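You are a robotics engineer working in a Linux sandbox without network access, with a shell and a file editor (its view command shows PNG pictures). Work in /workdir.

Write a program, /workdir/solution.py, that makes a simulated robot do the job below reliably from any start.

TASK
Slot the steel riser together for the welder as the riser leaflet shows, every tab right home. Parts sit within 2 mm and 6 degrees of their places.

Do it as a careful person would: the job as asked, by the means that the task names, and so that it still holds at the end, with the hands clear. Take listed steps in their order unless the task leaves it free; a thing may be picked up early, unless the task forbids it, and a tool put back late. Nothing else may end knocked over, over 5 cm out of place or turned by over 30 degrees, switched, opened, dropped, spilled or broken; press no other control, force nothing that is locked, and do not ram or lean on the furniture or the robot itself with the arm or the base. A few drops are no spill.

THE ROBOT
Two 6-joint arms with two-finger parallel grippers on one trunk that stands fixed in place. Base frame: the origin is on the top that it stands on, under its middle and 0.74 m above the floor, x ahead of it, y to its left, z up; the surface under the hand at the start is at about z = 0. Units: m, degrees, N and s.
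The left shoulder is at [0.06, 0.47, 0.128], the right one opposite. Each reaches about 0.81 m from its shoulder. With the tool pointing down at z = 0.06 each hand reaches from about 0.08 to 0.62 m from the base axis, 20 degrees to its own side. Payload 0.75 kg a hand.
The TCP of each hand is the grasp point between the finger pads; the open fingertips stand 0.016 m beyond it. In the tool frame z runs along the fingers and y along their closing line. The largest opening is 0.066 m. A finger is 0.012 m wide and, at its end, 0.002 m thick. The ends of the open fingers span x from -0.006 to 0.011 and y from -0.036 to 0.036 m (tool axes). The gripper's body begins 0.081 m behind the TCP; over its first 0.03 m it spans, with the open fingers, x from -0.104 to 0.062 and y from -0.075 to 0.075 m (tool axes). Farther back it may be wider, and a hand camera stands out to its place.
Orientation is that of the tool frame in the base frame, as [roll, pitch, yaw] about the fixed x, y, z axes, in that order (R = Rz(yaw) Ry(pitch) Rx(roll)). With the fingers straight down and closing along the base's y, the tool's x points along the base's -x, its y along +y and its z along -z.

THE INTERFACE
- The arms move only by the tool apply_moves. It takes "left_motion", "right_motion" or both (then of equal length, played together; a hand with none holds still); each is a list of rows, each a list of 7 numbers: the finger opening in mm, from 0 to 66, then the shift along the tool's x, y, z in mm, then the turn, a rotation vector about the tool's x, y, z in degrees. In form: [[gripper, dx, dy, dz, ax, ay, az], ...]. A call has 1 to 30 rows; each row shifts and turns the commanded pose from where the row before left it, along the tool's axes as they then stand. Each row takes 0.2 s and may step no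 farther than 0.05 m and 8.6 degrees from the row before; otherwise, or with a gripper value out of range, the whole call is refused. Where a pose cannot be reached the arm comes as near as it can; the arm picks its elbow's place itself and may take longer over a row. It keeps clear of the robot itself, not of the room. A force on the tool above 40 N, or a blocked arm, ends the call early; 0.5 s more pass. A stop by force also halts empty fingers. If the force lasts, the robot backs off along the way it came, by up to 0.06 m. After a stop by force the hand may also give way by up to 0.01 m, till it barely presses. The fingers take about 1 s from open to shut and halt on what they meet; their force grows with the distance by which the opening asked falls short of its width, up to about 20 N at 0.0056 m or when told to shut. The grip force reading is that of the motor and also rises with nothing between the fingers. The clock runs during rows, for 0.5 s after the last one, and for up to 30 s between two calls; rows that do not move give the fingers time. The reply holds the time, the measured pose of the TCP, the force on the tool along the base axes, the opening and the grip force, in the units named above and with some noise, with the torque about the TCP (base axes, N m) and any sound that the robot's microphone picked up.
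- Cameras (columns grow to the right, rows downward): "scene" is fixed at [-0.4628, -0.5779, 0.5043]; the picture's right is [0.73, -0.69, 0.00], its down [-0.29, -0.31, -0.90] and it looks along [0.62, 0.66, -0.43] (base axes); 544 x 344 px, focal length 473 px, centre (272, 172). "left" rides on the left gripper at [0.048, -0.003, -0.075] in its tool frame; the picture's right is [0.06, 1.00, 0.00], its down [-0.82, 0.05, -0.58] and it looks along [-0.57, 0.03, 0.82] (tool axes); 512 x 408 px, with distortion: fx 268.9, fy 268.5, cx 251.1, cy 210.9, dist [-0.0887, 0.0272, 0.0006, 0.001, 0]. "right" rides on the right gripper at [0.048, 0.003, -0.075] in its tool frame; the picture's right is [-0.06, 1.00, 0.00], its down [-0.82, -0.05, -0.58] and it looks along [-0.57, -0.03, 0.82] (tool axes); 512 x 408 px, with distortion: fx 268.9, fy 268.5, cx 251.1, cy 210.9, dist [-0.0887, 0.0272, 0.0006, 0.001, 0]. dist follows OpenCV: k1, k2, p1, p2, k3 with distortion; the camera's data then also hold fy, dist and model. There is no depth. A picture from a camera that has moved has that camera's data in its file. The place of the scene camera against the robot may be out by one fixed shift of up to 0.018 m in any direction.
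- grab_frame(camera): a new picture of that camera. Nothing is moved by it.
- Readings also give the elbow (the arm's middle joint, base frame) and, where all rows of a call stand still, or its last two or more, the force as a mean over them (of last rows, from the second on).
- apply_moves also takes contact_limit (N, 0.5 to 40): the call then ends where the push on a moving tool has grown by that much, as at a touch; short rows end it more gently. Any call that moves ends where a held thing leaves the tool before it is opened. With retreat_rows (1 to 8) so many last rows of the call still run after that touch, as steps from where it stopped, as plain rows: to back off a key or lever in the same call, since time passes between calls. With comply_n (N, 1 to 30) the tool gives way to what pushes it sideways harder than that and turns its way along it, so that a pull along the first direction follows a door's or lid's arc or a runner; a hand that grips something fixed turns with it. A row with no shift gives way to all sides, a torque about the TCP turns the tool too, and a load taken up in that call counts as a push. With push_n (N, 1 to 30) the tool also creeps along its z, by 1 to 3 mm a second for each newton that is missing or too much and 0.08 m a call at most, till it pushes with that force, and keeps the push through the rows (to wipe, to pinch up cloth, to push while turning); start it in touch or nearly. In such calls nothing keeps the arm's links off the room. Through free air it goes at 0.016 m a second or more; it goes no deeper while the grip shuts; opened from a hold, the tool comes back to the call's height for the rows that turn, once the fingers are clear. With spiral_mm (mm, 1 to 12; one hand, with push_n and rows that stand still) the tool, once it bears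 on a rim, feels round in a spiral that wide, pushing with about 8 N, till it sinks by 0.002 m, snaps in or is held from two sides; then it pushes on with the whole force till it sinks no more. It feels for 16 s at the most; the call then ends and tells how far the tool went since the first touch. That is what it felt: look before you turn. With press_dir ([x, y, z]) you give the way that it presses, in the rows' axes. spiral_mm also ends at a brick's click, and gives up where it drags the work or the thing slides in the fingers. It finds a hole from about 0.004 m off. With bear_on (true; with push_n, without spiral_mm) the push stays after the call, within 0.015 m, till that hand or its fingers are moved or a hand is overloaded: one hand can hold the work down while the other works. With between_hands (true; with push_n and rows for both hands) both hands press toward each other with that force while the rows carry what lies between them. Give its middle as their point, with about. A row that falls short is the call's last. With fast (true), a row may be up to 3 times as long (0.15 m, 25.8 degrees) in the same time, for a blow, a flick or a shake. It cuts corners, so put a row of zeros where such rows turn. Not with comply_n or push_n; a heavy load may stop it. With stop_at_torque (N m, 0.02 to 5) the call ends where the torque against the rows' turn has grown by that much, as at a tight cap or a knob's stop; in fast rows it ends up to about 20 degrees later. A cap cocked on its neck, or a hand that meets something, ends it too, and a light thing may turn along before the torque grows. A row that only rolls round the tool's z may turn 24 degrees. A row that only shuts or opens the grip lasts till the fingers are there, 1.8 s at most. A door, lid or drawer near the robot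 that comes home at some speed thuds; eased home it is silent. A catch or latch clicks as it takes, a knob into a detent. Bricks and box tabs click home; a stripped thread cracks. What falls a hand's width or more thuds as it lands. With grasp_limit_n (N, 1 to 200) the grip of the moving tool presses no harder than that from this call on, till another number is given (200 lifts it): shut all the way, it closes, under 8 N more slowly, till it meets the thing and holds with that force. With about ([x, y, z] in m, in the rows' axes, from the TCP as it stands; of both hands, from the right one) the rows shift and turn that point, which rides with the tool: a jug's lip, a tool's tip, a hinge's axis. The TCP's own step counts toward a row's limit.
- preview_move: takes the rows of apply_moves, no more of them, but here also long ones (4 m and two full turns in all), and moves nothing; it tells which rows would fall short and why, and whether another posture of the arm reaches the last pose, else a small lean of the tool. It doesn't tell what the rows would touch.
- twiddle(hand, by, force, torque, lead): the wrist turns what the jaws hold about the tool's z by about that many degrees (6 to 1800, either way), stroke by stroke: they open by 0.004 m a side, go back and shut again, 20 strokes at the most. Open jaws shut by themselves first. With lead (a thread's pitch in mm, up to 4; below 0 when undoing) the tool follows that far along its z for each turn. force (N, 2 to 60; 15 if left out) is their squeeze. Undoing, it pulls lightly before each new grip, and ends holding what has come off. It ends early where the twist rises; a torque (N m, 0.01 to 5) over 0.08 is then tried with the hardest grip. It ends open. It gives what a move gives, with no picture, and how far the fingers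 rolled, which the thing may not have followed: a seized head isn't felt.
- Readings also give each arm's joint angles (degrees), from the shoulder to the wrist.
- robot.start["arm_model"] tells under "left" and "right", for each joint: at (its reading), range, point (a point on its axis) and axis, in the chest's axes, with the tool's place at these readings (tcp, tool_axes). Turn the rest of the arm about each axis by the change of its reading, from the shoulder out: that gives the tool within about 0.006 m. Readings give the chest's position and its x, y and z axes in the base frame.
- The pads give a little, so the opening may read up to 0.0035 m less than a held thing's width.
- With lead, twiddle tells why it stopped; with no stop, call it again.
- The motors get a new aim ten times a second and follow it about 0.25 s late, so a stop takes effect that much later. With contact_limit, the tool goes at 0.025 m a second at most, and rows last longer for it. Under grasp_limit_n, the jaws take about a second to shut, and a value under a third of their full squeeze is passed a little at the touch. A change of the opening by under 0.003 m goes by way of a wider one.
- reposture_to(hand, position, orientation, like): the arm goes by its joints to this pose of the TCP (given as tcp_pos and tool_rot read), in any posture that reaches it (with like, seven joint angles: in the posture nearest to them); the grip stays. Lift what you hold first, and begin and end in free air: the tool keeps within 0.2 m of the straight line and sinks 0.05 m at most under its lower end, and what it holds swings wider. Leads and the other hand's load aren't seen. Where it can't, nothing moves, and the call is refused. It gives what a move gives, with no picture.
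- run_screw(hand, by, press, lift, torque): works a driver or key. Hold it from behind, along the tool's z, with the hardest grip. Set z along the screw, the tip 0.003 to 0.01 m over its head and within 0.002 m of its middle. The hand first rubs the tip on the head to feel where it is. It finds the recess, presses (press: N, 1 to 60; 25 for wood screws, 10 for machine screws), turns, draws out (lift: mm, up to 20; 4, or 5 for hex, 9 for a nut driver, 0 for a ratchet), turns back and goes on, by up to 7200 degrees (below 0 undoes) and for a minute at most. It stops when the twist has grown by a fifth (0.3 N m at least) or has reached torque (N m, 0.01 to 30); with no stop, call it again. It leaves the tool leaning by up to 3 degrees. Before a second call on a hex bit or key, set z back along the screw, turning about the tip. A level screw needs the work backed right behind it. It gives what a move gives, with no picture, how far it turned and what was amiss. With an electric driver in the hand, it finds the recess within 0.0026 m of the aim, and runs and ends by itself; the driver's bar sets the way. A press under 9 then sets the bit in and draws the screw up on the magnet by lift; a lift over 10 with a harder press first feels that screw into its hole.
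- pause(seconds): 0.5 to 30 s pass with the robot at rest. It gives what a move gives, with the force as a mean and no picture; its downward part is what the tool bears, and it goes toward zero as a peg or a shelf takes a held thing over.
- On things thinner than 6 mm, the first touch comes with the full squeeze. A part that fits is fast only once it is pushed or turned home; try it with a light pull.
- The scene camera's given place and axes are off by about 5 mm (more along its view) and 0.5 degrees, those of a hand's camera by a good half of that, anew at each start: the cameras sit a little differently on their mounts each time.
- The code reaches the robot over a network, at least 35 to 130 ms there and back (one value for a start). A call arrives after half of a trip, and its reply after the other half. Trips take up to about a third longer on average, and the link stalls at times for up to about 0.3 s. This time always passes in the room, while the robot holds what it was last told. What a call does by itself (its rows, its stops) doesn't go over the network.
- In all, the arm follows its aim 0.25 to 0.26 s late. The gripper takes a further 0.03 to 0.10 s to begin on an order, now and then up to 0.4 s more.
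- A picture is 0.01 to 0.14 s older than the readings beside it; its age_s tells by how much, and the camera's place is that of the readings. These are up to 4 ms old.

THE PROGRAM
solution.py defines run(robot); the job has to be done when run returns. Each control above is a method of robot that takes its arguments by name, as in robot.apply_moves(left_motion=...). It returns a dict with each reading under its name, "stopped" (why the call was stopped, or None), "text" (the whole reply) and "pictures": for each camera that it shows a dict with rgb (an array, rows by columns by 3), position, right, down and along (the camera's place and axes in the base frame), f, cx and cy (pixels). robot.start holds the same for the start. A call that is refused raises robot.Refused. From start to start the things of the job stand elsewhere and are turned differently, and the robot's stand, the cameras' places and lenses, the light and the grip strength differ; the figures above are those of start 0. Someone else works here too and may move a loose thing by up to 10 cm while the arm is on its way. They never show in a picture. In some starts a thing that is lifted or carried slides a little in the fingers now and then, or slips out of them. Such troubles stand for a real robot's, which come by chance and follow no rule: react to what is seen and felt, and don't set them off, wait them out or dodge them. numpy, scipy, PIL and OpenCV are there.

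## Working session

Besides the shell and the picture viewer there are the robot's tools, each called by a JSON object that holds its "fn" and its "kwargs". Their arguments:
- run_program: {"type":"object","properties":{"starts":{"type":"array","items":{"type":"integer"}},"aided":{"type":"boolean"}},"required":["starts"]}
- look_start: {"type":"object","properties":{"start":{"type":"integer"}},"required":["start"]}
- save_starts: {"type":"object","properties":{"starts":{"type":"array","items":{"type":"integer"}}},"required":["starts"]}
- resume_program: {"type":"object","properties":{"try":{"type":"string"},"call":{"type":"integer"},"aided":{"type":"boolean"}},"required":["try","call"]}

Start 0 reads:
time: 0.0
left_tcp_pos: [0.2872, 0.2059, 0.3179]
left_tool_rot: [179.5, -0.5, 179.8]
left_ft_force: [-0.3, 0.6, 0.0]
left_moment: [-0.04, 0.02, 0.02]
left_width: 0.0661
left_gripper_force: 0.0
left_joint angles: [49.3, 1.0, 0.0, 71.3, 0.0, 108.4, 49.0]
left_elbow: [0.1022, 0.4211, 0.427]
right_tcp_pos: [0.3362, -0.107, 0.2353]
right_tool_rot: [-179.2, -0.6, -179.7]
right_ft_force: [-0.4, -0.1, -0.8]
right_moment: [0.01, 0.01, 0.03]
right_width: 0.0661
right_gripper_force: 0.0
right_joint angles: [52.7, 21.1, 0.0, 59.6, 0.0, 100.3, 52.4]
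right_elbow: [0.159, -0.3401, 0.3871]
chest position: [0.0, -0.0001, 0.1279]
chest axes: [[1.0, 0.0004, 0.0], [-0.0004, 1.0, 0.0], [0.0, 0.0, 1.0]]
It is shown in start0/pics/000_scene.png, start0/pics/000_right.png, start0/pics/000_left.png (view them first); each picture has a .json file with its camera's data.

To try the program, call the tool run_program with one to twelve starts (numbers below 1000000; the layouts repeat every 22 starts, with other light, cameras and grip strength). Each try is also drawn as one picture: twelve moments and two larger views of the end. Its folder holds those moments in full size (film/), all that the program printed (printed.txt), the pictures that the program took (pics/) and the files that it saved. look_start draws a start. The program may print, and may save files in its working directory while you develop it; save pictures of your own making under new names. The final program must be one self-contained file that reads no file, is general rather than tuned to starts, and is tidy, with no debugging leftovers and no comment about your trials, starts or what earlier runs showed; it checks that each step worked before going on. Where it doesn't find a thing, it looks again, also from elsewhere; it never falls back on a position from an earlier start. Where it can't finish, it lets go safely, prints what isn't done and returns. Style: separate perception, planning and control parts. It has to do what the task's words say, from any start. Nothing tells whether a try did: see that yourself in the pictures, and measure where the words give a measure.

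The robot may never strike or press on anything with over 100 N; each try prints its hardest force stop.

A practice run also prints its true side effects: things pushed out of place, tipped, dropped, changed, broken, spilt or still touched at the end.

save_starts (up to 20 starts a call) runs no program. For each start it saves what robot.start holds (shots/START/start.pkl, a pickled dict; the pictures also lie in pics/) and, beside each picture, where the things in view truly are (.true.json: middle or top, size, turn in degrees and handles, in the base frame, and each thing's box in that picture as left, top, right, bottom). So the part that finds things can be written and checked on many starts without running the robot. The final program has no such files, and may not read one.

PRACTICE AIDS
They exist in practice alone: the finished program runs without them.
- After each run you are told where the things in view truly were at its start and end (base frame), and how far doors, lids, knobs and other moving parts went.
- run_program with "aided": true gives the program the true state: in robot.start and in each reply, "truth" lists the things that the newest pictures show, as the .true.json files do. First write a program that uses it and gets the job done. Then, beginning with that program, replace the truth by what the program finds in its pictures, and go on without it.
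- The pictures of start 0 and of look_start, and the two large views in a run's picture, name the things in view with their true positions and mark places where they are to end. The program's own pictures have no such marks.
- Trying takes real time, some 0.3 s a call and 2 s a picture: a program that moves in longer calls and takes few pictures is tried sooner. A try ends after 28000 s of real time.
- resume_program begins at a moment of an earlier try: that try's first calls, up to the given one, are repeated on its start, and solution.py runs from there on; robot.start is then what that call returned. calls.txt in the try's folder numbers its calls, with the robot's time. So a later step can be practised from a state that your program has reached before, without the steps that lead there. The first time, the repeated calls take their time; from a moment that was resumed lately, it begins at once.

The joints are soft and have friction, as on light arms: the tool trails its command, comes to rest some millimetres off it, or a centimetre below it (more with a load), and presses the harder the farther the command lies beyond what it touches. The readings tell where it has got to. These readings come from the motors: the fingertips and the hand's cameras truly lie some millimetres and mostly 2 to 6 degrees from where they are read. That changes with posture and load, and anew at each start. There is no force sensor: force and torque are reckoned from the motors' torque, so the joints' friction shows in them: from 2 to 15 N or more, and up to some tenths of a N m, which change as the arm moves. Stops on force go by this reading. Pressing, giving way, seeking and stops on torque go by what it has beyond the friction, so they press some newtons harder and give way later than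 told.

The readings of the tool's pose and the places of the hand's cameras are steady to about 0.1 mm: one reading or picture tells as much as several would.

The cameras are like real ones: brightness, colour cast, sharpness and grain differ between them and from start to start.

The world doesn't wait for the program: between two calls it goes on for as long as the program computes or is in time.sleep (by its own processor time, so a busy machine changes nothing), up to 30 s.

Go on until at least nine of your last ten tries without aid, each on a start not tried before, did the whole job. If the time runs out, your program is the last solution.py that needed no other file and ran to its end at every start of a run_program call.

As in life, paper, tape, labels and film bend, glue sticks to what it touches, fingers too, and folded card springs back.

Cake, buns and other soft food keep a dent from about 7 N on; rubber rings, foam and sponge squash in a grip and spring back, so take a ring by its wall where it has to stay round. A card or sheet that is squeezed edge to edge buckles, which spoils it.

```bash
cd /workdir; ls -laR . | head -50; cat start0/pics/*.json; nproc; free -g; python3 -c "import cv2, scipy, numpy; print(cv2.__version__, scipy.__version__, numpy.__version__)"
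```

```text
.:
total 16
drwxr-xr-x  4 agent agent 4096 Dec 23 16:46 .
drwxr-xr-x 22 root  root  4096 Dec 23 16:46 ..
drwxr-xr-x  2 agent agent 4096 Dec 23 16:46 pics
drwxr-xr-x  3 agent agent 4096 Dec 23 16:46 start0

./pics:
total 8
drwxr-xr-x 2 agent agent 4096 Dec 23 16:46 .
drwxr-xr-x 4 agent agent 4096 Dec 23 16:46 ..

./start0:
total 12
drwxr-xr-x 3 agent agent 4096 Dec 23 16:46 .
drwxr-xr-x 4 agent agent 4096 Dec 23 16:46 ..
drwxr-xr-x 2 agent agent 4096 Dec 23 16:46 pics

./start0/pics:
total 800
drwxr-xr-x 2 agent agent   4096 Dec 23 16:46 .
drwxr-xr-x 3 agent agent   4096 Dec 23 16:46 ..
-rw-r--r-- 1 agent agent    275 Jan  1  1970 000_left.json
-rw-r--r-- 1 agent agent 253050 Jan  1  1970 000_left.png
-rw-r--r-- 1 agent agent    278 Jan  1  1970 000_right.json
-rw-r--r-- 1 agent agent 241596 Jan  1  1970 000_right.png
-rw-r--r-- 1 agent agent    200 Jan  1  1970 000_scene.json
-rw-r--r-- 1 agent agent 299651 Jan  1  1970 000_scene.png
{"position": [0.2406, 0.2031, 0.3944], "right": [-0.0562, 0.9984, 0.0095], "down": [0.8215, 0.0408, 0.5689], "along": [0.5675, 0.0398, -0.8224], "f": 268.9, "cx": 251.1, "cy": 210.9, "fy": 268.5, "dist": [-0.0887, 0.0272, 0.0006, 0.001, 0], "model": "radial", "age_s": 0.098}{"position": [0.2897, -0.1039, 0.3118], "right": [0.0545, 0.9984, -0.0141], "down": [0.8224, -0.0368, 0.5678], "along": [0.5663, -0.0426, -0.8231], "f": 268.9, "cx": 251.1, "cy": 210.9, "fy": 268.5, "dist": [-0.0887, 0.0272, 0.0006, 0.001, 0], "model": "radial", "age_s": 0.079}{"position": [-0.4628, -0.5779, 0.5043], "right": [0.7274, -0.6862, 0.0], "down": [-0.2939, -0.3115, -0.9036], "along": [0.6201, 0.6573, -0.4283], "f": 472.6, "cx": 272.0, "cy": 172.0, "age_s": 0.077}2
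               total        used        free      shared  buff/cache   available
Mem:               3           0           3           0           0           3
Swap:              0           0           0
4.12.0 1.16.1 2.3.5
```

View /workdir/start0/pics/000_scene.png

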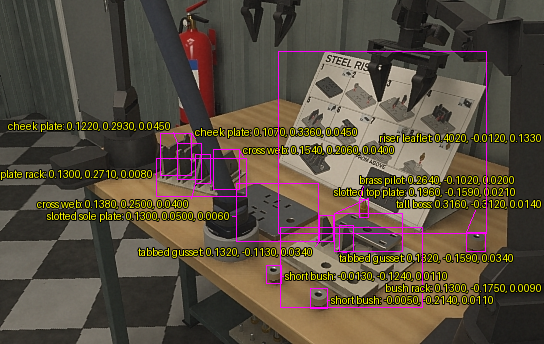

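View /workdir/start0/pics/000_right.png

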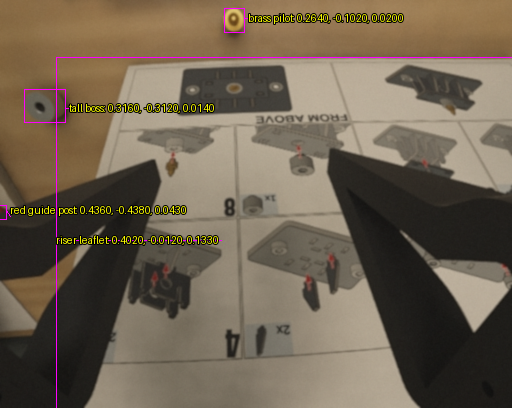

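View /workdir/start0/pics/000_left.png

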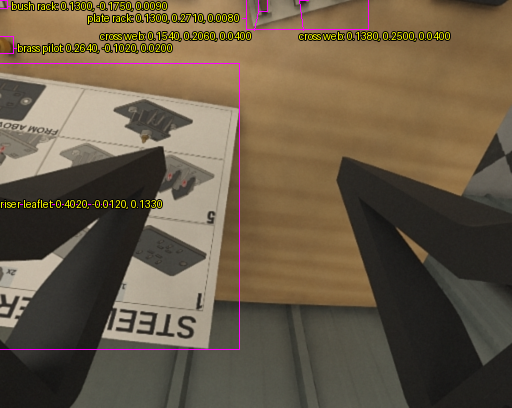

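{"fn": "save_starts", "kwargs": {"starts": [0,1,2,3,4,5,6,7,8,9,10,11,12,13,14,15,16,17,18,19]}}

```text
shots/0: start.pkl, pics/000_scene.true.json, pics/000_right.true.json, pics/000_left.true.json
shots/1: start.pkl, pics/000_scene.true.json, pics/000_right.true.json, pics/000_left.true.json
shots/2: start.pkl, pics/000_scene.true.json, pics/000_right.true.json, pics/000_left.true.json
shots/3: start.pkl, pics/000_scene.true.json, pics/000_right.true.json, pics/000_left.true.json
shots/4: start.pkl, pics/000_scene.true.json, pics/000_right.true.json, pics/000_left.true.json
shots/5: start.pkl, pics/000_scene.true.json, pics/000_right.true.json, pics/000_left.true.json
shots/6: start.pkl, pics/000_scene.true.json, pics/000_right.true.json, pics/000_left.true.json
shots/7: start.pkl, pics/000_scene.true.json, pics/000_right.true.json, pics/000_left.true.json
shots/8: start.pkl, pics/000_scene.true.json, pics/000_right.true.json, pics/000_left.true.json
shots/9: start.pkl, pics/000_scene.true.json, pics/000_right.true.json, pics/000_left.true.json
shots/10: start.pkl, pics/000_scene.true.json, pics/000_right.true.json, pics/000_left.true.json
shots/11: start.pkl, pics/000_scene.true.json, pics/000_right.true.json, pics/000_left.true.json
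shots/12: start.pkl, pics/000_scene.true.json, pics/000_right.true.json, pics/000_left.true.json
shots/13: start.pkl, pics/000_scene.true.json, pics/000_right.true.json, pics/000_left.true.json
shots/14: start.pkl, pics/000_scene.true.json, pics/000_right.true.json, pics/000_left.true.json
shots/15: start.pkl, pics/000_scene.true.json, pics/000_right.true.json, pics/000_left.true.json
shots/16: start.pkl, pics/000_scene.true.json, pics/000_right.true.json, pics/000_left.true.json
shots/17: start.pkl, pics/000_scene.true.json, pics/000_right.true.json, pics/000_left.true.json
shots/18: start.pkl, pics/000_scene.true.json, pics/000_right.true.json, pics/000_left.true.json
shots/19: start.pkl, pics/000_scene.true.json, pics/000_right.true.json, pics/000_left.true.json
```

{"fn": "look_start", "kwargs": {"start": 1}}

```text
time: 0.0
left_tcp_pos: [0.3963, 0.3099, 0.2553]
left_tool_rot: [179.6, -0.8, 179.9]
left_ft_force: [0.4, 0.0, 0.1]
left_moment: [0.04, 0.03, -0.03]
left_width: 0.0661
left_gripper_force: 0.0
left_joint angles: [25.5, 3.4, 0.0, 80.7, 0.0, 96.9, 25.3]
left_elbow: [0.1299, 0.4367, 0.4239]
right_tcp_pos: [0.3961, -0.4691, 0.2493]
right_tool_rot: [-179.9, -0.8, -179.6]
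right_ft_force: [-0.1, 0.1, 0.4]
right_moment: [-0.02, 0.0, 0.02]
right_width: 0.0661
right_gripper_force: 0.1
right_joint angles: [0.2, -3.8, 0.0, 90.4, -0.1, 94.2, -0.2]
right_elbow: [0.0989, -0.4698, 0.4309]
chest position: [0.0002, 0.0001, 0.128]
chest axes: [[1.0, 0.0, 0.0], [0.0, 1.0, 0.0], [0.0, 0.0, 1.0]]
pictures: runs/002_start1/pics/000_scene.png, runs/002_start1/pics/000_right.png, runs/002_start1/pics/000_left.png
```

```bash
cd /workdir; ls shots/0 shots/0/pics; for f in shots/0/pics/*.true.json; do echo $f; cat $f; echo; done; python3 -c "
import pickle
s=pickle.load(open('shots/0/start.pkl','rb'))
for k,v in s.items():
    if k=='pictures':
        for c,p in v.items(): print(c,{a:(b if a!='rgb' else b.shape) for a,b in p.items()})
    else: print(k,repr(v))
"
```

```text
shots/0:
pics
start.pkl

shots/0/pics:
000_left.json
000_left.png
000_left.true.json
000_right.json
000_right.png
000_right.true.json
000_scene.json
000_scene.png
000_scene.true.json
shots/0/pics/000_left.true.json
{"time_s": 0.0, "things": [{"name": "cheek plate", "centre": [0.107, 0.336, 0.045], "size": [0.108, 0.006, 0.08], "yaw": 20.0, "tilt": 0, "foot_top_z": [0.005, 0.085]}, {"name": "cross web", "centre": [0.138, 0.25, 0.04], "size": [0.104, 0.006, 0.071], "yaw": 20.0, "tilt": 0, "foot_top_z": [0.005, 0.076], "box": [299, -6, 308, 0]}, {"name": "tabbed gusset", "centre": [0.132, -0.113, 0.034], "size": [0.03, 0.006, 0.057], "yaw": 0.0, "tilt": 0, "foot_top_z": [0.005, 0.062]}, {"name": "short bush", "centre": [-0.005, -0.214, 0.011], "size": [0.026, 0.026, 0.022], "yaw": 165.0, "tilt": 0, "foot_top_z": [0.0, 0.022]}, {"name": "cheek plate", "centre": [0.122, 0.293, 0.045], "size": [0.108, 0.006, 0.08], "yaw": 20.0, "tilt": 0, "foot_top_z": [0.005, 0.085]}, {"name": "cross web",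 "centre": [0.154, 0.206, 0.04], "size": [0.104, 0.006, 0.071], "yaw": 20.0, "tilt": 0, "foot_top_z": [0.005, 0.076], "box": [258, -6, 267, 11]}, {"name": "tabbed gusset", "centre": [0.132, -0.159, 0.034], "size": [0.03, 0.006, 0.057], "yaw": 0.0, "tilt": 0, "foot_top_z": [0.005, 0.062]}, {"name": "short bush", "centre": [-0.013, -0.124, 0.011], "size": [0.026, 0.026, 0.022], "yaw": 166.0, "tilt": 0, "foot_top_z": [0.0, 0.022]}, {"name": "slotted top plate", "centre": [0.196, -0.159, 0.021], "size": [0.12, 0.056, 0.008], "yaw": -90.0, "tilt": 0, "foot_top_z": [0.017, 0.025]}, {"name": "tall boss", "centre": [0.316, -0.312, 0.014], "size": [0.03, 0.03, 0.028], "yaw": 169.0, "tilt": 0, "foot_top_z": [0.0, 0.028]}, {"name": "brass pilot", "centre": [0.264, -0.102, 0.02], "size": [0.018, 0.018, 0.039], "yaw": 85.0, "tilt": 0, "foot_top_z": [0.0, 0.039], "box": [-13, 36, 13, 53]}, {"name": "riser leaflet", "centre": [0.402, -0.012, 0.133], "size": [0.42, 0.193, 0.265], "yaw": -94.0, "tilt": 0, "foot_top_z": [0.0, 0.265], "box": [-14, 63, 239, 349]}, {"name": "bush rack", "centre": [0.13, -0.175, 0.009], "size": [0.17, 0.19, 0.017], "yaw": -90.0, "tilt": 0, "foot_top_z": [0.0, 0.017], "box": [-13, 0, 7, 8]}, {"name": "slotted sole plate", "centre": [0.13, 0.05, 0.006], "size": [0.19, 0.128, 0.012], "yaw": -90.0, "tilt": 0, "foot_top_z": [0.0, 0.012]}, {"name": "plate rack", "centre": [0.13, 0.271, 0.008], "size": [0.17, 0.13, 0.016], "yaw": -70.0, "tilt": 0, "foot_top_z": [0.0, 0.017], "box": [246, -6, 368, 29]}, {"name": "red guide post", "centre": [0.436, -0.438, 0.043], "size": [0.021, 0.021, 0.072], "yaw": -90.0, "tilt": 0, "foot_top_z": [0.007, 0.079]}]}
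shots/0/pics/000_right.true.json
{"time_s": 0.0, "things": [{"name": "cheek plate", "centre": [0.107, 0.336, 0.045], "size": [0.108, 0.006, 0.08], "yaw": 20.0, "tilt": 0, "foot_top_z": [0.005, 0.085]}, {"name": "cross web", "centre": [0.138, 0.25, 0.04], "size": [0.104, 0.006, 0.071], "yaw": 20.0, "tilt": 0, "foot_top_z": [0.005, 0.076]}, {"name": "tabbed gusset", "centre": [0.132, -0.113, 0.034], "size": [0.03, 0.006, 0.057], "yaw": 0.0, "tilt": 0, "foot_top_z": [0.005, 0.062]}, {"name": "short bush", "centre": [-0.005, -0.214, 0.011], "size": [0.026, 0.026, 0.022], "yaw": 165.0, "tilt": 0, "foot_top_z": [0.0, 0.022]}, {"name": "cheek plate", "centre": [0.122, 0.293, 0.045], "size": [0.108, 0.006, 0.08], "yaw": 20.0, "tilt": 0, "foot_top_z": [0.005, 0.085]}, {"name": "cross web", "centre": [0.154, 0.206, 0.04], "size": [0.104, 0.006, 0.071], "yaw": 20.0, "tilt": 0, "foot_top_z": [0.005, 0.076]}, {"name": "tabbed gusset", "centre": [0.132, -0.159, 0.034], "size": [0.03, 0.006, 0.057], "yaw": 0.0, "tilt": 0, "foot_top_z": [0.005, 0.062]}, {"name": "short bush", "centre": [-0.013, -0.124, 0.011], "size": [0.026, 0.026, 0.022], "yaw": 166.0, "tilt": 0, "foot_top_z": [0.0, 0.022]}, {"name": "slotted top plate", "centre": [0.196, -0.159, 0.021], "size": [0.12, 0.056, 0.008], "yaw": -90.0, "tilt": 0, "foot_top_z": [0.017, 0.025]}, {"name": "tall boss", "centre": [0.316, -0.312, 0.014], "size": [0.03, 0.03, 0.028], "yaw": 169.0, "tilt": 0, "foot_top_z": [0.0, 0.028], "box": [24, 89, 65, 122]}, {"name": "brass pilot", "centre": [0.264, -0.102, 0.02], "size": [0.018, 0.018, 0.039], "yaw": 85.0, "tilt": 0, "foot_top_z": [0.0, 0.039], "box": [224, 8, 244, 32]}, {"name": "riser leaflet", "centre": [0.402, -0.012, 0.133], "size": [0.42, 0.193, 0.265], "yaw": -94.0, "tilt": 0, "foot_top_z":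 [0.0, 0.265], "box": [56, 57, 518, 424]}, {"name": "bush rack", "centre": [0.13, -0.175, 0.009], "size": [0.17, 0.19, 0.017], "yaw": -90.0, "tilt": 0, "foot_top_z": [0.0, 0.017]}, {"name": "slotted sole plate", "centre": [0.13, 0.05, 0.006], "size": [0.19, 0.128, 0.012], "yaw": -90.0, "tilt": 0, "foot_top_z": [0.0, 0.012]}, {"name": "plate rack", "centre": [0.13, 0.271, 0.008], "size": [0.17, 0.13, 0.016], "yaw": -70.0, "tilt": 0, "foot_top_z": [0.0, 0.017]}, {"name": "red guide post", "centre": [0.436, -0.438, 0.043], "size": [0.021, 0.021, 0.072], "yaw": -90.0, "tilt": 0, "foot_top_z": [0.007, 0.079], "box": [-15, 205, 6, 219]}]}
shots/0/pics/000_scene.true.json
{"time_s": 0.0, "things": [{"name": "cheek plate", "centre": [0.107, 0.336, 0.045], "size": [0.108, 0.006, 0.08], "yaw": 20.0, "tilt": 0, "foot_top_z": [0.005, 0.085], "box": [160, 133, 191, 175]}, {"name": "cross web", "centre": [0.138, 0.25, 0.04], "size": [0.104, 0.006, 0.071], "yaw": 20.0, "tilt": 0, "foot_top_z": [0.005, 0.076], "box": [195, 154, 210, 183]}, {"name": "tabbed gusset", "centre": [0.132, -0.113, 0.034], "size": [0.03, 0.006, 0.057], "yaw": 0.0, "tilt": 0, "foot_top_z": [0.005, 0.062], "box": [319, 215, 333, 241]}, {"name": "short bush", "centre": [-0.005, -0.214, 0.011], "size": [0.026, 0.026, 0.022], "yaw": 165.0, "tilt": 0, "foot_top_z": [0.0, 0.022], "box": [310, 288, 327, 308]}, {"name": "cheek plate", "centre": [0.122, 0.293, 0.045], "size": [0.108, 0.006, 0.08], "yaw": 20.0, "tilt": 0, "foot_top_z": [0.005, 0.085], "box": [177, 143, 201, 179]}, {"name": "cross web", "centre": [0.154, 0.206, 0.04], "size": [0.104, 0.006, 0.071], "yaw": 20.0, "tilt": 0, "foot_top_z": [0.005, 0.076], "box": [213, 149, 239, 189]}, {"name": "tabbed gusset", "centre": [0.132, -0.159, 0.034], "size": [0.03, 0.006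, 0.057], "yaw": 0.0, "tilt": 0, "foot_top_z": [0.005, 0.062], "box": [339, 225, 353, 251]}, {"name": "short bush", "centre": [-0.013, -0.124, 0.011], "size": [0.026, 0.026, 0.022], "yaw": 166.0, "tilt": 0, "foot_top_z": [0.0, 0.022], "box": [266, 265, 281, 283]}, {"name": "slotted top plate", "centre": [0.196, -0.159, 0.021], "size": [0.12, 0.056, 0.008], "yaw": -90.0, "tilt": 0, "foot_top_z": [0.017, 0.025], "box": [334, 213, 402, 251]}, {"name": "tall boss", "centre": [0.316, -0.312, 0.014], "size": [0.03, 0.03, 0.028], "yaw": 169.0, "tilt": 0, "foot_top_z": [0.0, 0.028], "box": [466, 232, 485, 251]}, {"name": "brass pilot", "centre": [0.264, -0.102, 0.02], "size": [0.018, 0.018, 0.039], "yaw": 85.0, "tilt": 0, "foot_top_z": [0.0, 0.039], "box": [359, 199, 368, 217]}, {"name": "riser leaflet", "centre": [0.402, -0.012, 0.133], "size": [0.42, 0.193, 0.265], "yaw": -94.0, "tilt": 0, "foot_top_z": [0.0, 0.265], "box": [278, 51, 486, 233]}, {"name": "bush rack", "centre": [0.13, -0.175, 0.009], "size": [0.17, 0.19, 0.017], "yaw": -90.0, "tilt": 0, "foot_top_z": [0.0, 0.017], "box": [280, 227, 422, 307]}, {"name": "slotted sole plate", "centre": [0.13, 0.05, 0.006], "size": [0.19, 0.128, 0.012], "yaw": -90.0, "tilt": 0, "foot_top_z": [0.0, 0.012], "box": [236, 183, 318, 241]}, {"name": "plate rack", "centre": [0.13, 0.271, 0.008], "size": [0.17, 0.13, 0.016], "yaw": -70.0, "tilt": 0, "foot_top_z": [0.0, 0.017], "box": [156, 158, 246, 196]}, {"name": "red guide post", "centre": [0.436, -0.438, 0.043], "size": [0.021, 0.021, 0.072], "yaw": -90.0, "tilt": 0, "foot_top_z": [0.007, 0.079]}]}
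stopped None
text 'time: 0.0\nleft_tcp_pos: [0.2872, 0.2059, 0.3179]\nleft_tool_rot: [179.5, -0.5, 179.8]\nleft_ft_force: [-0.3, 0.6, 0.0]\nleft_moment: [-0.04, 0.02, 0.02]\nleft_width: 0.0661\nleft_gripper_force: 0.0\nleft_joint angles: [49.3, 1.0, 0.0, 71.3, 0.0, 108.4, 49.0]\nleft_elbow: [0.1022, 0.4211, 0.427]\nright_tcp_pos: [0.3362, -0.107, 0.2353]\nright_tool_rot: [-179.2, -0.6, -179.7]\nright_ft_force: [-0.4, -0.1, -0.8]\nright_moment: [0.01, 0.01, 0.03]\nright_width: 0.0661\nright_gripper_force: 0.0\nright_joint angles: [52.7, 21.1, 0.0, 59.6, 0.0, 100.3, 52.4]\nright_elbow: [0.159, -0.3401, 0.3871]\nchest position: [0.0, -0.0001, 0.1279]\nchest axes: [[1.0, 0.0004, 0.0], [-0.0004, 1.0, 0.0], [0.0, 0.0, 1.0]]'
time 0.0
left_tcp_pos [0.2872, 0.2059, 0.3179]
left_tool_rot [179.5, -0.5, 179.8]
left_ft_force [-0.3, 0.6, 0.0]
left_moment [-0.04, 0.02, 0.02]
left_width 0.0661
left_gripper_force 0.0
left_joint angles [49.3, 1.0, 0.0, 71.3, 0.0, 108.4, 49.0]
left_elbow [0.1022, 0.4211, 0.427]
right_tcp_pos [0.3362, -0.107, 0.2353]
right_tool_rot [-179.2, -0.6, -179.7]
right_ft_force [-0.4, -0.1, -0.8]
right_moment [0.01, 0.01, 0.03]
right_width 0.0661
right_gripper_force 0.0
right_joint angles [52.7, 21.1, 0.0, 59.6, 0.0, 100.3, 52.4]
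right_elbow [0.159, -0.3401, 0.3871]
chest position [0.0, -0.0001, 0.1279]
chest axes [[1.0, 0.0004, 0.0], [-0.0004, 1.0, 0.0], [0.0, 0.0, 1.0]]
scene {'position': array([-0.4628, -0.5779,  0.5043]), 'right': array([ 0.7274, -0.6862,  0.    ]), 'down': array([-0.2939, -0.3115, -0.9036]), 'along': array([ 0.6201,  0.6573, -0.4283]), 'f': 472.6, 'cx': 272.0, 'cy': 172.0, 'age_s': 0.077, 'rgb': (344, 544, 3)}
right {'position': array([ 0.2897, -0.1039,  0.3118]), 'right': array([ 0.0545,  0.9984, -0.0141]), 'down': array([ 0.8224, -0.0368,  0.5678]), 'along': array([ 0.5663, -0.0426, -0.8231]), 'f': 268.9, 'cx': 251.1, 'cy': 210.9, 'fy': 268.5, 'dist': array([-0.0887,  0.0272,  0.0006,  0.001 ,  0.    ]), 'model': 'radial', 'age_s': 0.079, 'rgb': (408, 512, 3)}
left {'position': array([0.2406, 0.2031, 0.3944]), 'right': array([-0.0562,  0.9984,  0.0095]), 'down': array([0.8215, 0.0408, 0.5689]), 'along': array([ 0.5675,  0.0398, -0.8224]), 'f': 268.9, 'cx': 251.1, 'cy': 210.9, 'fy': 268.5, 'dist': array([-0.0887,  0.0272,  0.0006,  0.001 ,  0.    ]), 'model': 'radial', 'age_s': 0.098, 'rgb': (408, 512, 3)}
arm_model {'left': {'at': [49.27, 1.04, 0.0, 71.33, 0.04, 108.37, 49.02], 'range': [[-175.0, 175.0], [-104.0, 70.0], [0.0, 0.0], [2.0, 178.0], [-175.0, 175.0], [-105.0, 126.0], [-175.0, 175.0]], 'point': [[0.06, 0.47, -0.048], [0.06, 0.47, 0.0], [0.06, 0.47, 0.0], [0.1024, 0.4207, 0.2989], [0.2268, 0.2763, 0.3595], [0.2889, 0.2041, 0.3897], [0.288, 0.205, 0.285]], 'axis': [[0.0, 0.0, -1.0], [0.7578, 0.6524, 0.0], [0.0, 0.0, 0.0], [0.7578, 0.6524, 0.0], [-0.6218, 0.7223, -0.3028], [0.758, 0.6523, -0.0007], [0.009, -0.0094, 0.9999]], 'slides': [False, False, False, False, False, False, False], 'tcp': [0.2872, 0.2059, 0.19], 'tool_axes': [[-1.0, 0.0038, 0.0083], [0.0039, 0.9999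, 0.0094], [-0.0082, 0.0094, -0.9999]]}, 'right': {'at': [52.72, 21.09, 0.0, 59.58, 0.02, 100.31, 52.39], 'range': [[-175.0, 175.0], [-104.0, 70.0], [0.0, 0.0], [2.0, 178.0], [-175.0, 175.0], [-105.0, 126.0], [-175.0, 175.0]], 'point': [[0.06, -0.47, -0.048], [0.06, -0.47, 0.0], [0.06, -0.47, 0.0], [0.159, -0.3399, 0.2585], [0.2786, -0.1829, 0.2909], [0.3383, -0.1043, 0.3071], [0.3372, -0.1057, 0.2024]], 'axis': [[0.0, 0.0, 1.0], [-0.7957, 0.6057, 0.0], [0.0, 0.0, 0.0], [-0.7957, 0.6057, 0.0], [0.5977, 0.7852, 0.162], [-0.7957, 0.6057, 0.0003], [-0.0107, -0.0135, -0.9999]], 'slides': [False, False, False, False, False, False, False], 'tcp': [0.3363, -0.107, 0.1074], 'tool_axes': [[-0.9999, -0.0049, 0.0099], [-0.005, 0.9999, -0.0134], [-0.0099, -0.0135, -0.9999]]}}
```

View /workdir/runs/002_start1/pics/000_scene.png

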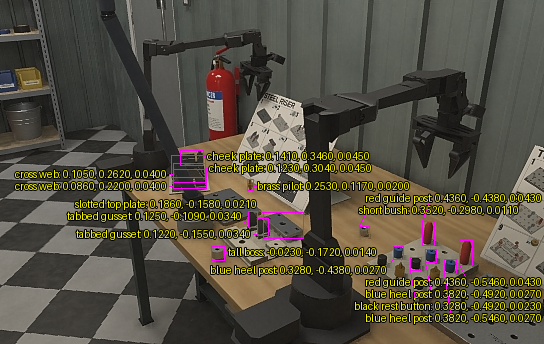

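```bash
cd /workdir; mkdir -p v; cat > mont.py <<'E'
import sys, cv2, numpy as np
def mont(files,out,cols=3,scale=1):
    ims=[cv2.imread(f) if isinstance(f,str) else f for f in files]
    ims=[cv2.resize(i,None,fx=scale,fy=scale,interpolation=cv2.INTER_CUBIC) for i in ims]
    h=max(i.shape[0] for i in ims); w=max(i.shape[1] for i in ims)
    rows=(len(ims)+cols-1)//cols
    M=np.zeros((rows*h,cols*w,3),np.uint8)
    for k,i in enumerate(ims):
        M[k//cols*h:k//cols*h+i.shape[0],k%cols*w:k%cols*w+i.shape[1]]=i
    cv2.imwrite(out,M)
if __name__=='__main__':
    mont(sys.argv[4:],sys.argv[1],int(sys.argv[2]),float(sys.argv[3]))
E
python3 mont.py v/a.png 3 1 shots/{0,1,2,3,4,5,6,7,8,9,10,11}/pics/000_scene.png
python3 mont.py v/b.png 1 3 shots/0/pics/000_scene.png
python3 - <<'E'
import json
for s in range(20):
    t=json.load(open(f'/workdir/shots/{s}/pics/000_scene.true.json'))['things']
    print(s, '; '.join(f"{x['name'].split()[-1] if 'rack' not in x['name'] and 'plate' not in x['name'] else x['name']} {x['centre'][0]:.3f},{x['centre'][1]:.3f} {x['yaw']:.0f}" for x in sorted(t,key=lambda x:x['name']) if not any(w in x['name'] for w in ['post','button'])))
E
```

```text
0 pilot 0.264,-0.102 85; bush rack 0.130,-0.175 -90; cheek plate 0.107,0.336 20; cheek plate 0.122,0.293 20; web 0.138,0.250 20; web 0.154,0.206 20; plate rack 0.130,0.271 -70; leaflet 0.402,-0.012 -94; bush -0.005,-0.214 165; bush -0.013,-0.124 166; slotted sole plate 0.130,0.050 -90; slotted top plate 0.196,-0.159 -90; gusset 0.132,-0.113 0; gusset 0.132,-0.159 0; boss 0.316,-0.312 169
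1 pilot 0.253,0.117 -179; cheek plate 0.141,0.346 -23; cheek plate 0.123,0.304 -23; web 0.105,0.262 -23; web 0.086,0.220 -23; bush 0.352,-0.298 -31; slotted top plate 0.186,-0.158 -93; gusset 0.125,-0.109 -3; gusset 0.122,-0.155 -3; boss -0.023,-0.172 29
2 pilot 0.343,-0.337 166; bush rack 0.130,-0.175 -90; cheek plate 0.161,0.358 14; cheek plate 0.173,0.313 14; web 0.184,0.268 14; web 0.195,0.224 14; plate rack 0.178,0.291 -76; leaflet 0.378,0.092 -90; bush 0.024,0.133 -25; bush 0.014,-0.345 115; slotted sole plate 0.130,0.050 -90; slotted top plate 0.196,-0.159 -90; gusset 0.132,-0.113 0; gusset 0.132,-0.159 0; boss 0.138,-0.339 -160
3 pilot 0.258,-0.071 147; bush rack 0.115,-0.182 -86; cheek plate 0.189,0.338 -6; cheek plate 0.184,0.292 -6; web 0.179,0.247 -6; web 0.174,0.201 -6; plate rack 0.181,0.270 -96; leaflet 0.395,0.061 -87; bush 0.230,0.076 144; bush 0.169,-0.252 14; slotted sole plate 0.130,0.050 -90; slotted top plate 0.180,-0.162 -86; gusset 0.113,-0.120 4; gusset 0.116,-0.166 4; boss 0.243,-0.027 3
4 pilot 0.236,0.028 152; bush rack 0.101,-0.173 -89; cheek plate 0.139,0.340 12; cheek plate 0.149,0.295 12; web 0.159,0.250 12; web 0.168,0.205 12; plate rack 0.154,0.272 -78; leaflet 0.386,0.018 -92; bush 0.018,0.219 -52; bush -0.001,-0.294 72; slotted sole plate 0.130,0.050 -90; slotted top plate 0.167,-0.157 -89; gusset 0.102,-0.111 1; gusset 0.103,-0.157 1; boss 0.241,-0.186 -67
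5 pilot 0.192,-0.253 -156; bush rack 0.130,-0.175 -90; cheek plate 0.165,0.355 11; cheek plate 0.173,0.310 11; web 0.182,0.264 11; web 0.191,0.219 11; plate rack 0.178,0.287 -79; leaflet 0.394,0.075 -94; bush -0.002,-0.174 -91; bush 0.193,-0.375 -3; slotted sole plate 0.130,0.050 -90; slotted top plate 0.196,-0.159 -90; gusset 0.132,-0.113 0; gusset 0.132,-0.159 0; boss 0.175,-0.321 -50
6 pilot 0.237,-0.106 142; bush rack 0.103,-0.209 -87; cheek plate 0.125,0.291 -7; cheek plate 0.119,0.246 -7; web 0.113,0.200 -7; web 0.107,0.154 -7; plate rack 0.116,0.223 -97; leaflet 0.372,-0.001 -91; bush -0.035,-0.249 129; bush 0.343,-0.348 -54; slotted sole plate 0.130,0.000 -90; slotted top plate 0.168,-0.190 -87; gusset 0.102,-0.147 3; boss 0.223,-0.342 -49
7 pilot 0.075,-0.342 153; bush rack 0.130,-0.175 -90; cheek plate 0.171,0.334 -8; cheek plate 0.165,0.288 -8; web 0.158,0.243 -8; web 0.152,0.197 -8; plate rack 0.161,0.266 -98; leaflet 0.362,0.073 -93; bush -0.015,-0.300 -6; bush -0.018,-0.170 -158; slotted sole plate 0.130,0.050 -90; slotted top plate 0.196,-0.159 -90; gusset 0.132,-0.113 0; gusset 0.132,-0.159 0; boss 0.169,-0.296 180
8 pilot 0.310,-0.307 145; bush rack 0.110,-0.174 -91; cheek plate 0.115,0.322 9; cheek plate 0.122,0.277 9; web 0.129,0.231 9; web 0.136,0.186 9; plate rack 0.125,0.254 -81; leaflet 0.378,0.094 -96; bush 0.191,-0.354 157; bush -0.016,-0.238 -170; slotted sole plate 0.130,0.050 -90; slotted top plate 0.177,-0.159 -91; gusset 0.113,-0.112 -1; gusset 0.113,-0.158 -1; boss 0.224,-0.044 -160
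9 pilot 0.066,-0.319 -125; bush rack 0.130,-0.175 -90; cheek plate 0.112,0.330 13; cheek plate 0.122,0.285 13; web 0.133,0.241 13; web 0.143,0.196 13; plate rack 0.128,0.263 -77; leaflet 0.410,0.050 -102; bush 0.299,-0.263 171; bush 0.133,-0.192 149; slotted sole plate 0.130,0.050 -90; slotted top plate 0.196,-0.159 -90; gusset 0.132,-0.113 0; gusset 0.132,-0.159 0; boss 0.068,-0.065 79
10 pilot 0.209,-0.330 123; cheek plate 0.084,0.339 21; cheek plate 0.100,0.297 21; web 0.117,0.254 21; web 0.134,0.211 21; leaflet 0.405,0.005 -85; bush 0.250,-0.054 -85; bush -0.013,-0.107 125; slotted sole plate 0.130,0.050 -90; slotted top plate 0.196,-0.159 -90; gusset 0.132,-0.113 0; gusset 0.132,-0.159 0; boss 0.207,-0.391 78
11 pilot 0.279,-0.249 46; bush rack 0.130,-0.175 -90; cheek plate 0.193,0.329 -17; cheek plate 0.179,0.285 -17; web 0.165,0.241 -17; web 0.152,0.197 -17; plate rack 0.172,0.263 -107; leaflet 0.406,-0.038 -89; bush 0.158,-0.325 160; bush -0.011,-0.154 119; slotted sole plate 0.130,0.050 -90; slotted top plate 0.196,-0.159 -90; gusset 0.132,-0.113 0; boss 0.109,-0.291 179
12 pilot 0.201,-0.326 -39; cheek plate 0.120,0.287 9; cheek plate 0.127,0.242 9; web 0.134,0.196 9; web 0.141,0.151 9; plate rack 0.131,0.219 -81; leaflet 0.405,-0.005 -108; bush 0.326,-0.370 38; bush -0.026,-0.168 -12; slotted sole plate 0.130,0.000 -90; slotted top plate 0.196,-0.209 -90; gusset 0.132,-0.163 0; gusset 0.132,-0.209 0; boss 0.209,-0.091 -51
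13 pilot 0.245,0.007 1; bush rack 0.130,-0.175 -90; cheek plate 0.082,0.326 8; cheek plate 0.088,0.281 8; web 0.094,0.235 8; web 0.101,0.190 8; plate rack 0.091,0.258 -82; leaflet 0.416,-0.023 -81; bush 0.178,-0.389 -165; bush 0.233,-0.325 -31; slotted sole plate 0.130,0.050 -90; slotted top plate 0.196,-0.159 -90; gusset 0.132,-0.113 0; gusset 0.132,-0.159 0; boss 0.057,-0.313 55
14 pilot 0.058,-0.312 176; bush rack 0.130,-0.175 -90; cheek plate 0.200,0.323 -3; cheek plate 0.197,0.277 -3; web 0.195,0.231 -3; web 0.193,0.185 -3; plate rack 0.196,0.254 -93; leaflet 0.404,0.016 -86; bush 0.256,-0.035 149; bush -0.020,-0.223 -161; slotted sole plate 0.130,0.050 -90; slotted top plate 0.196,-0.159 -90; gusset 0.132,-0.113 0; gusset 0.132,-0.159 0; boss 0.186,-0.397 119
15 pilot 0.223,-0.013 -13; bush rack 0.130,-0.175 -90; cheek plate 0.194,0.323 -8; cheek plate 0.188,0.278 -8; web 0.182,0.232 -8; web 0.176,0.187 -8; plate rack 0.185,0.255 -98; leaflet 0.402,0.044 -94; bush -0.019,0.223 -177; bush -0.006,-0.124 -63; slotted sole plate 0.130,0.050 -90; slotted top plate 0.196,-0.159 -90; gusset 0.132,-0.113 0; gusset 0.132,-0.159 0; boss 0.175,-0.335 156
16 pilot 0.116,-0.293 26; bush rack 0.130,-0.175 -90; cheek plate 0.128,0.356 5; cheek plate 0.133,0.310 5; web 0.137,0.264 5; web 0.141,0.219 5; plate rack 0.135,0.287 -85; leaflet 0.405,0.046 -96; bush 0.252,-0.049 -93; bush -0.006,-0.134 11; slotted sole plate 0.130,0.050 -90; slotted top plate 0.196,-0.159 -90; gusset 0.132,-0.113 0; gusset 0.132,-0.159 0; boss 0.261,-0.360 -169
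17 pilot 0.359,-0.246 61; bush rack 0.126,-0.148 -90; cheek plate 0.158,0.348 -4; cheek plate 0.155,0.302 -4; web 0.152,0.256 -4; web 0.149,0.210 -4; plate rack 0.153,0.279 -94; leaflet 0.360,0.101 -91; bush 0.207,-0.329 -15; bush 0.179,-0.230 38; slotted sole plate 0.130,0.050 -90; slotted top plate 0.192,-0.132 -90; gusset 0.128,-0.086 0; gusset 0.128,-0.132 0; boss 0.004,-0.304 11
18 pilot 0.254,-0.140 -153; bush rack 0.130,-0.175 -90; cheek plate 0.155,0.346 -15; cheek plate 0.143,0.302 -15; web 0.132,0.257 -15; web 0.120,0.213 -15; plate rack 0.137,0.279 -105; leaflet 0.405,-0.031 -97; bush 0.246,0.069 -89; bush 0.060,-0.341 -126; slotted sole plate 0.130,0.050 -90; slotted top plate 0.196,-0.159 -90; gusset 0.132,-0.113 0; gusset 0.132,-0.159 0; boss 0.176,-0.351 -56
19 pilot 0.242,-0.014 92; bush rack 0.130,-0.175 -90; cheek plate 0.189,0.351 -27; cheek plate 0.168,0.310 -27; web 0.147,0.269 -27; web 0.127,0.228 -27; plate rack 0.158,0.289 -117; leaflet 0.397,0.086 -94; bush 0.098,-0.317 -165; bush 0.032,-0.339 0; slotted sole plate 0.130,0.050 -90; slotted top plate 0.196,-0.159 -90; gusset 0.132,-0.113 0; gusset 0.132,-0.159 0; boss 0.239,-0.335 59
```

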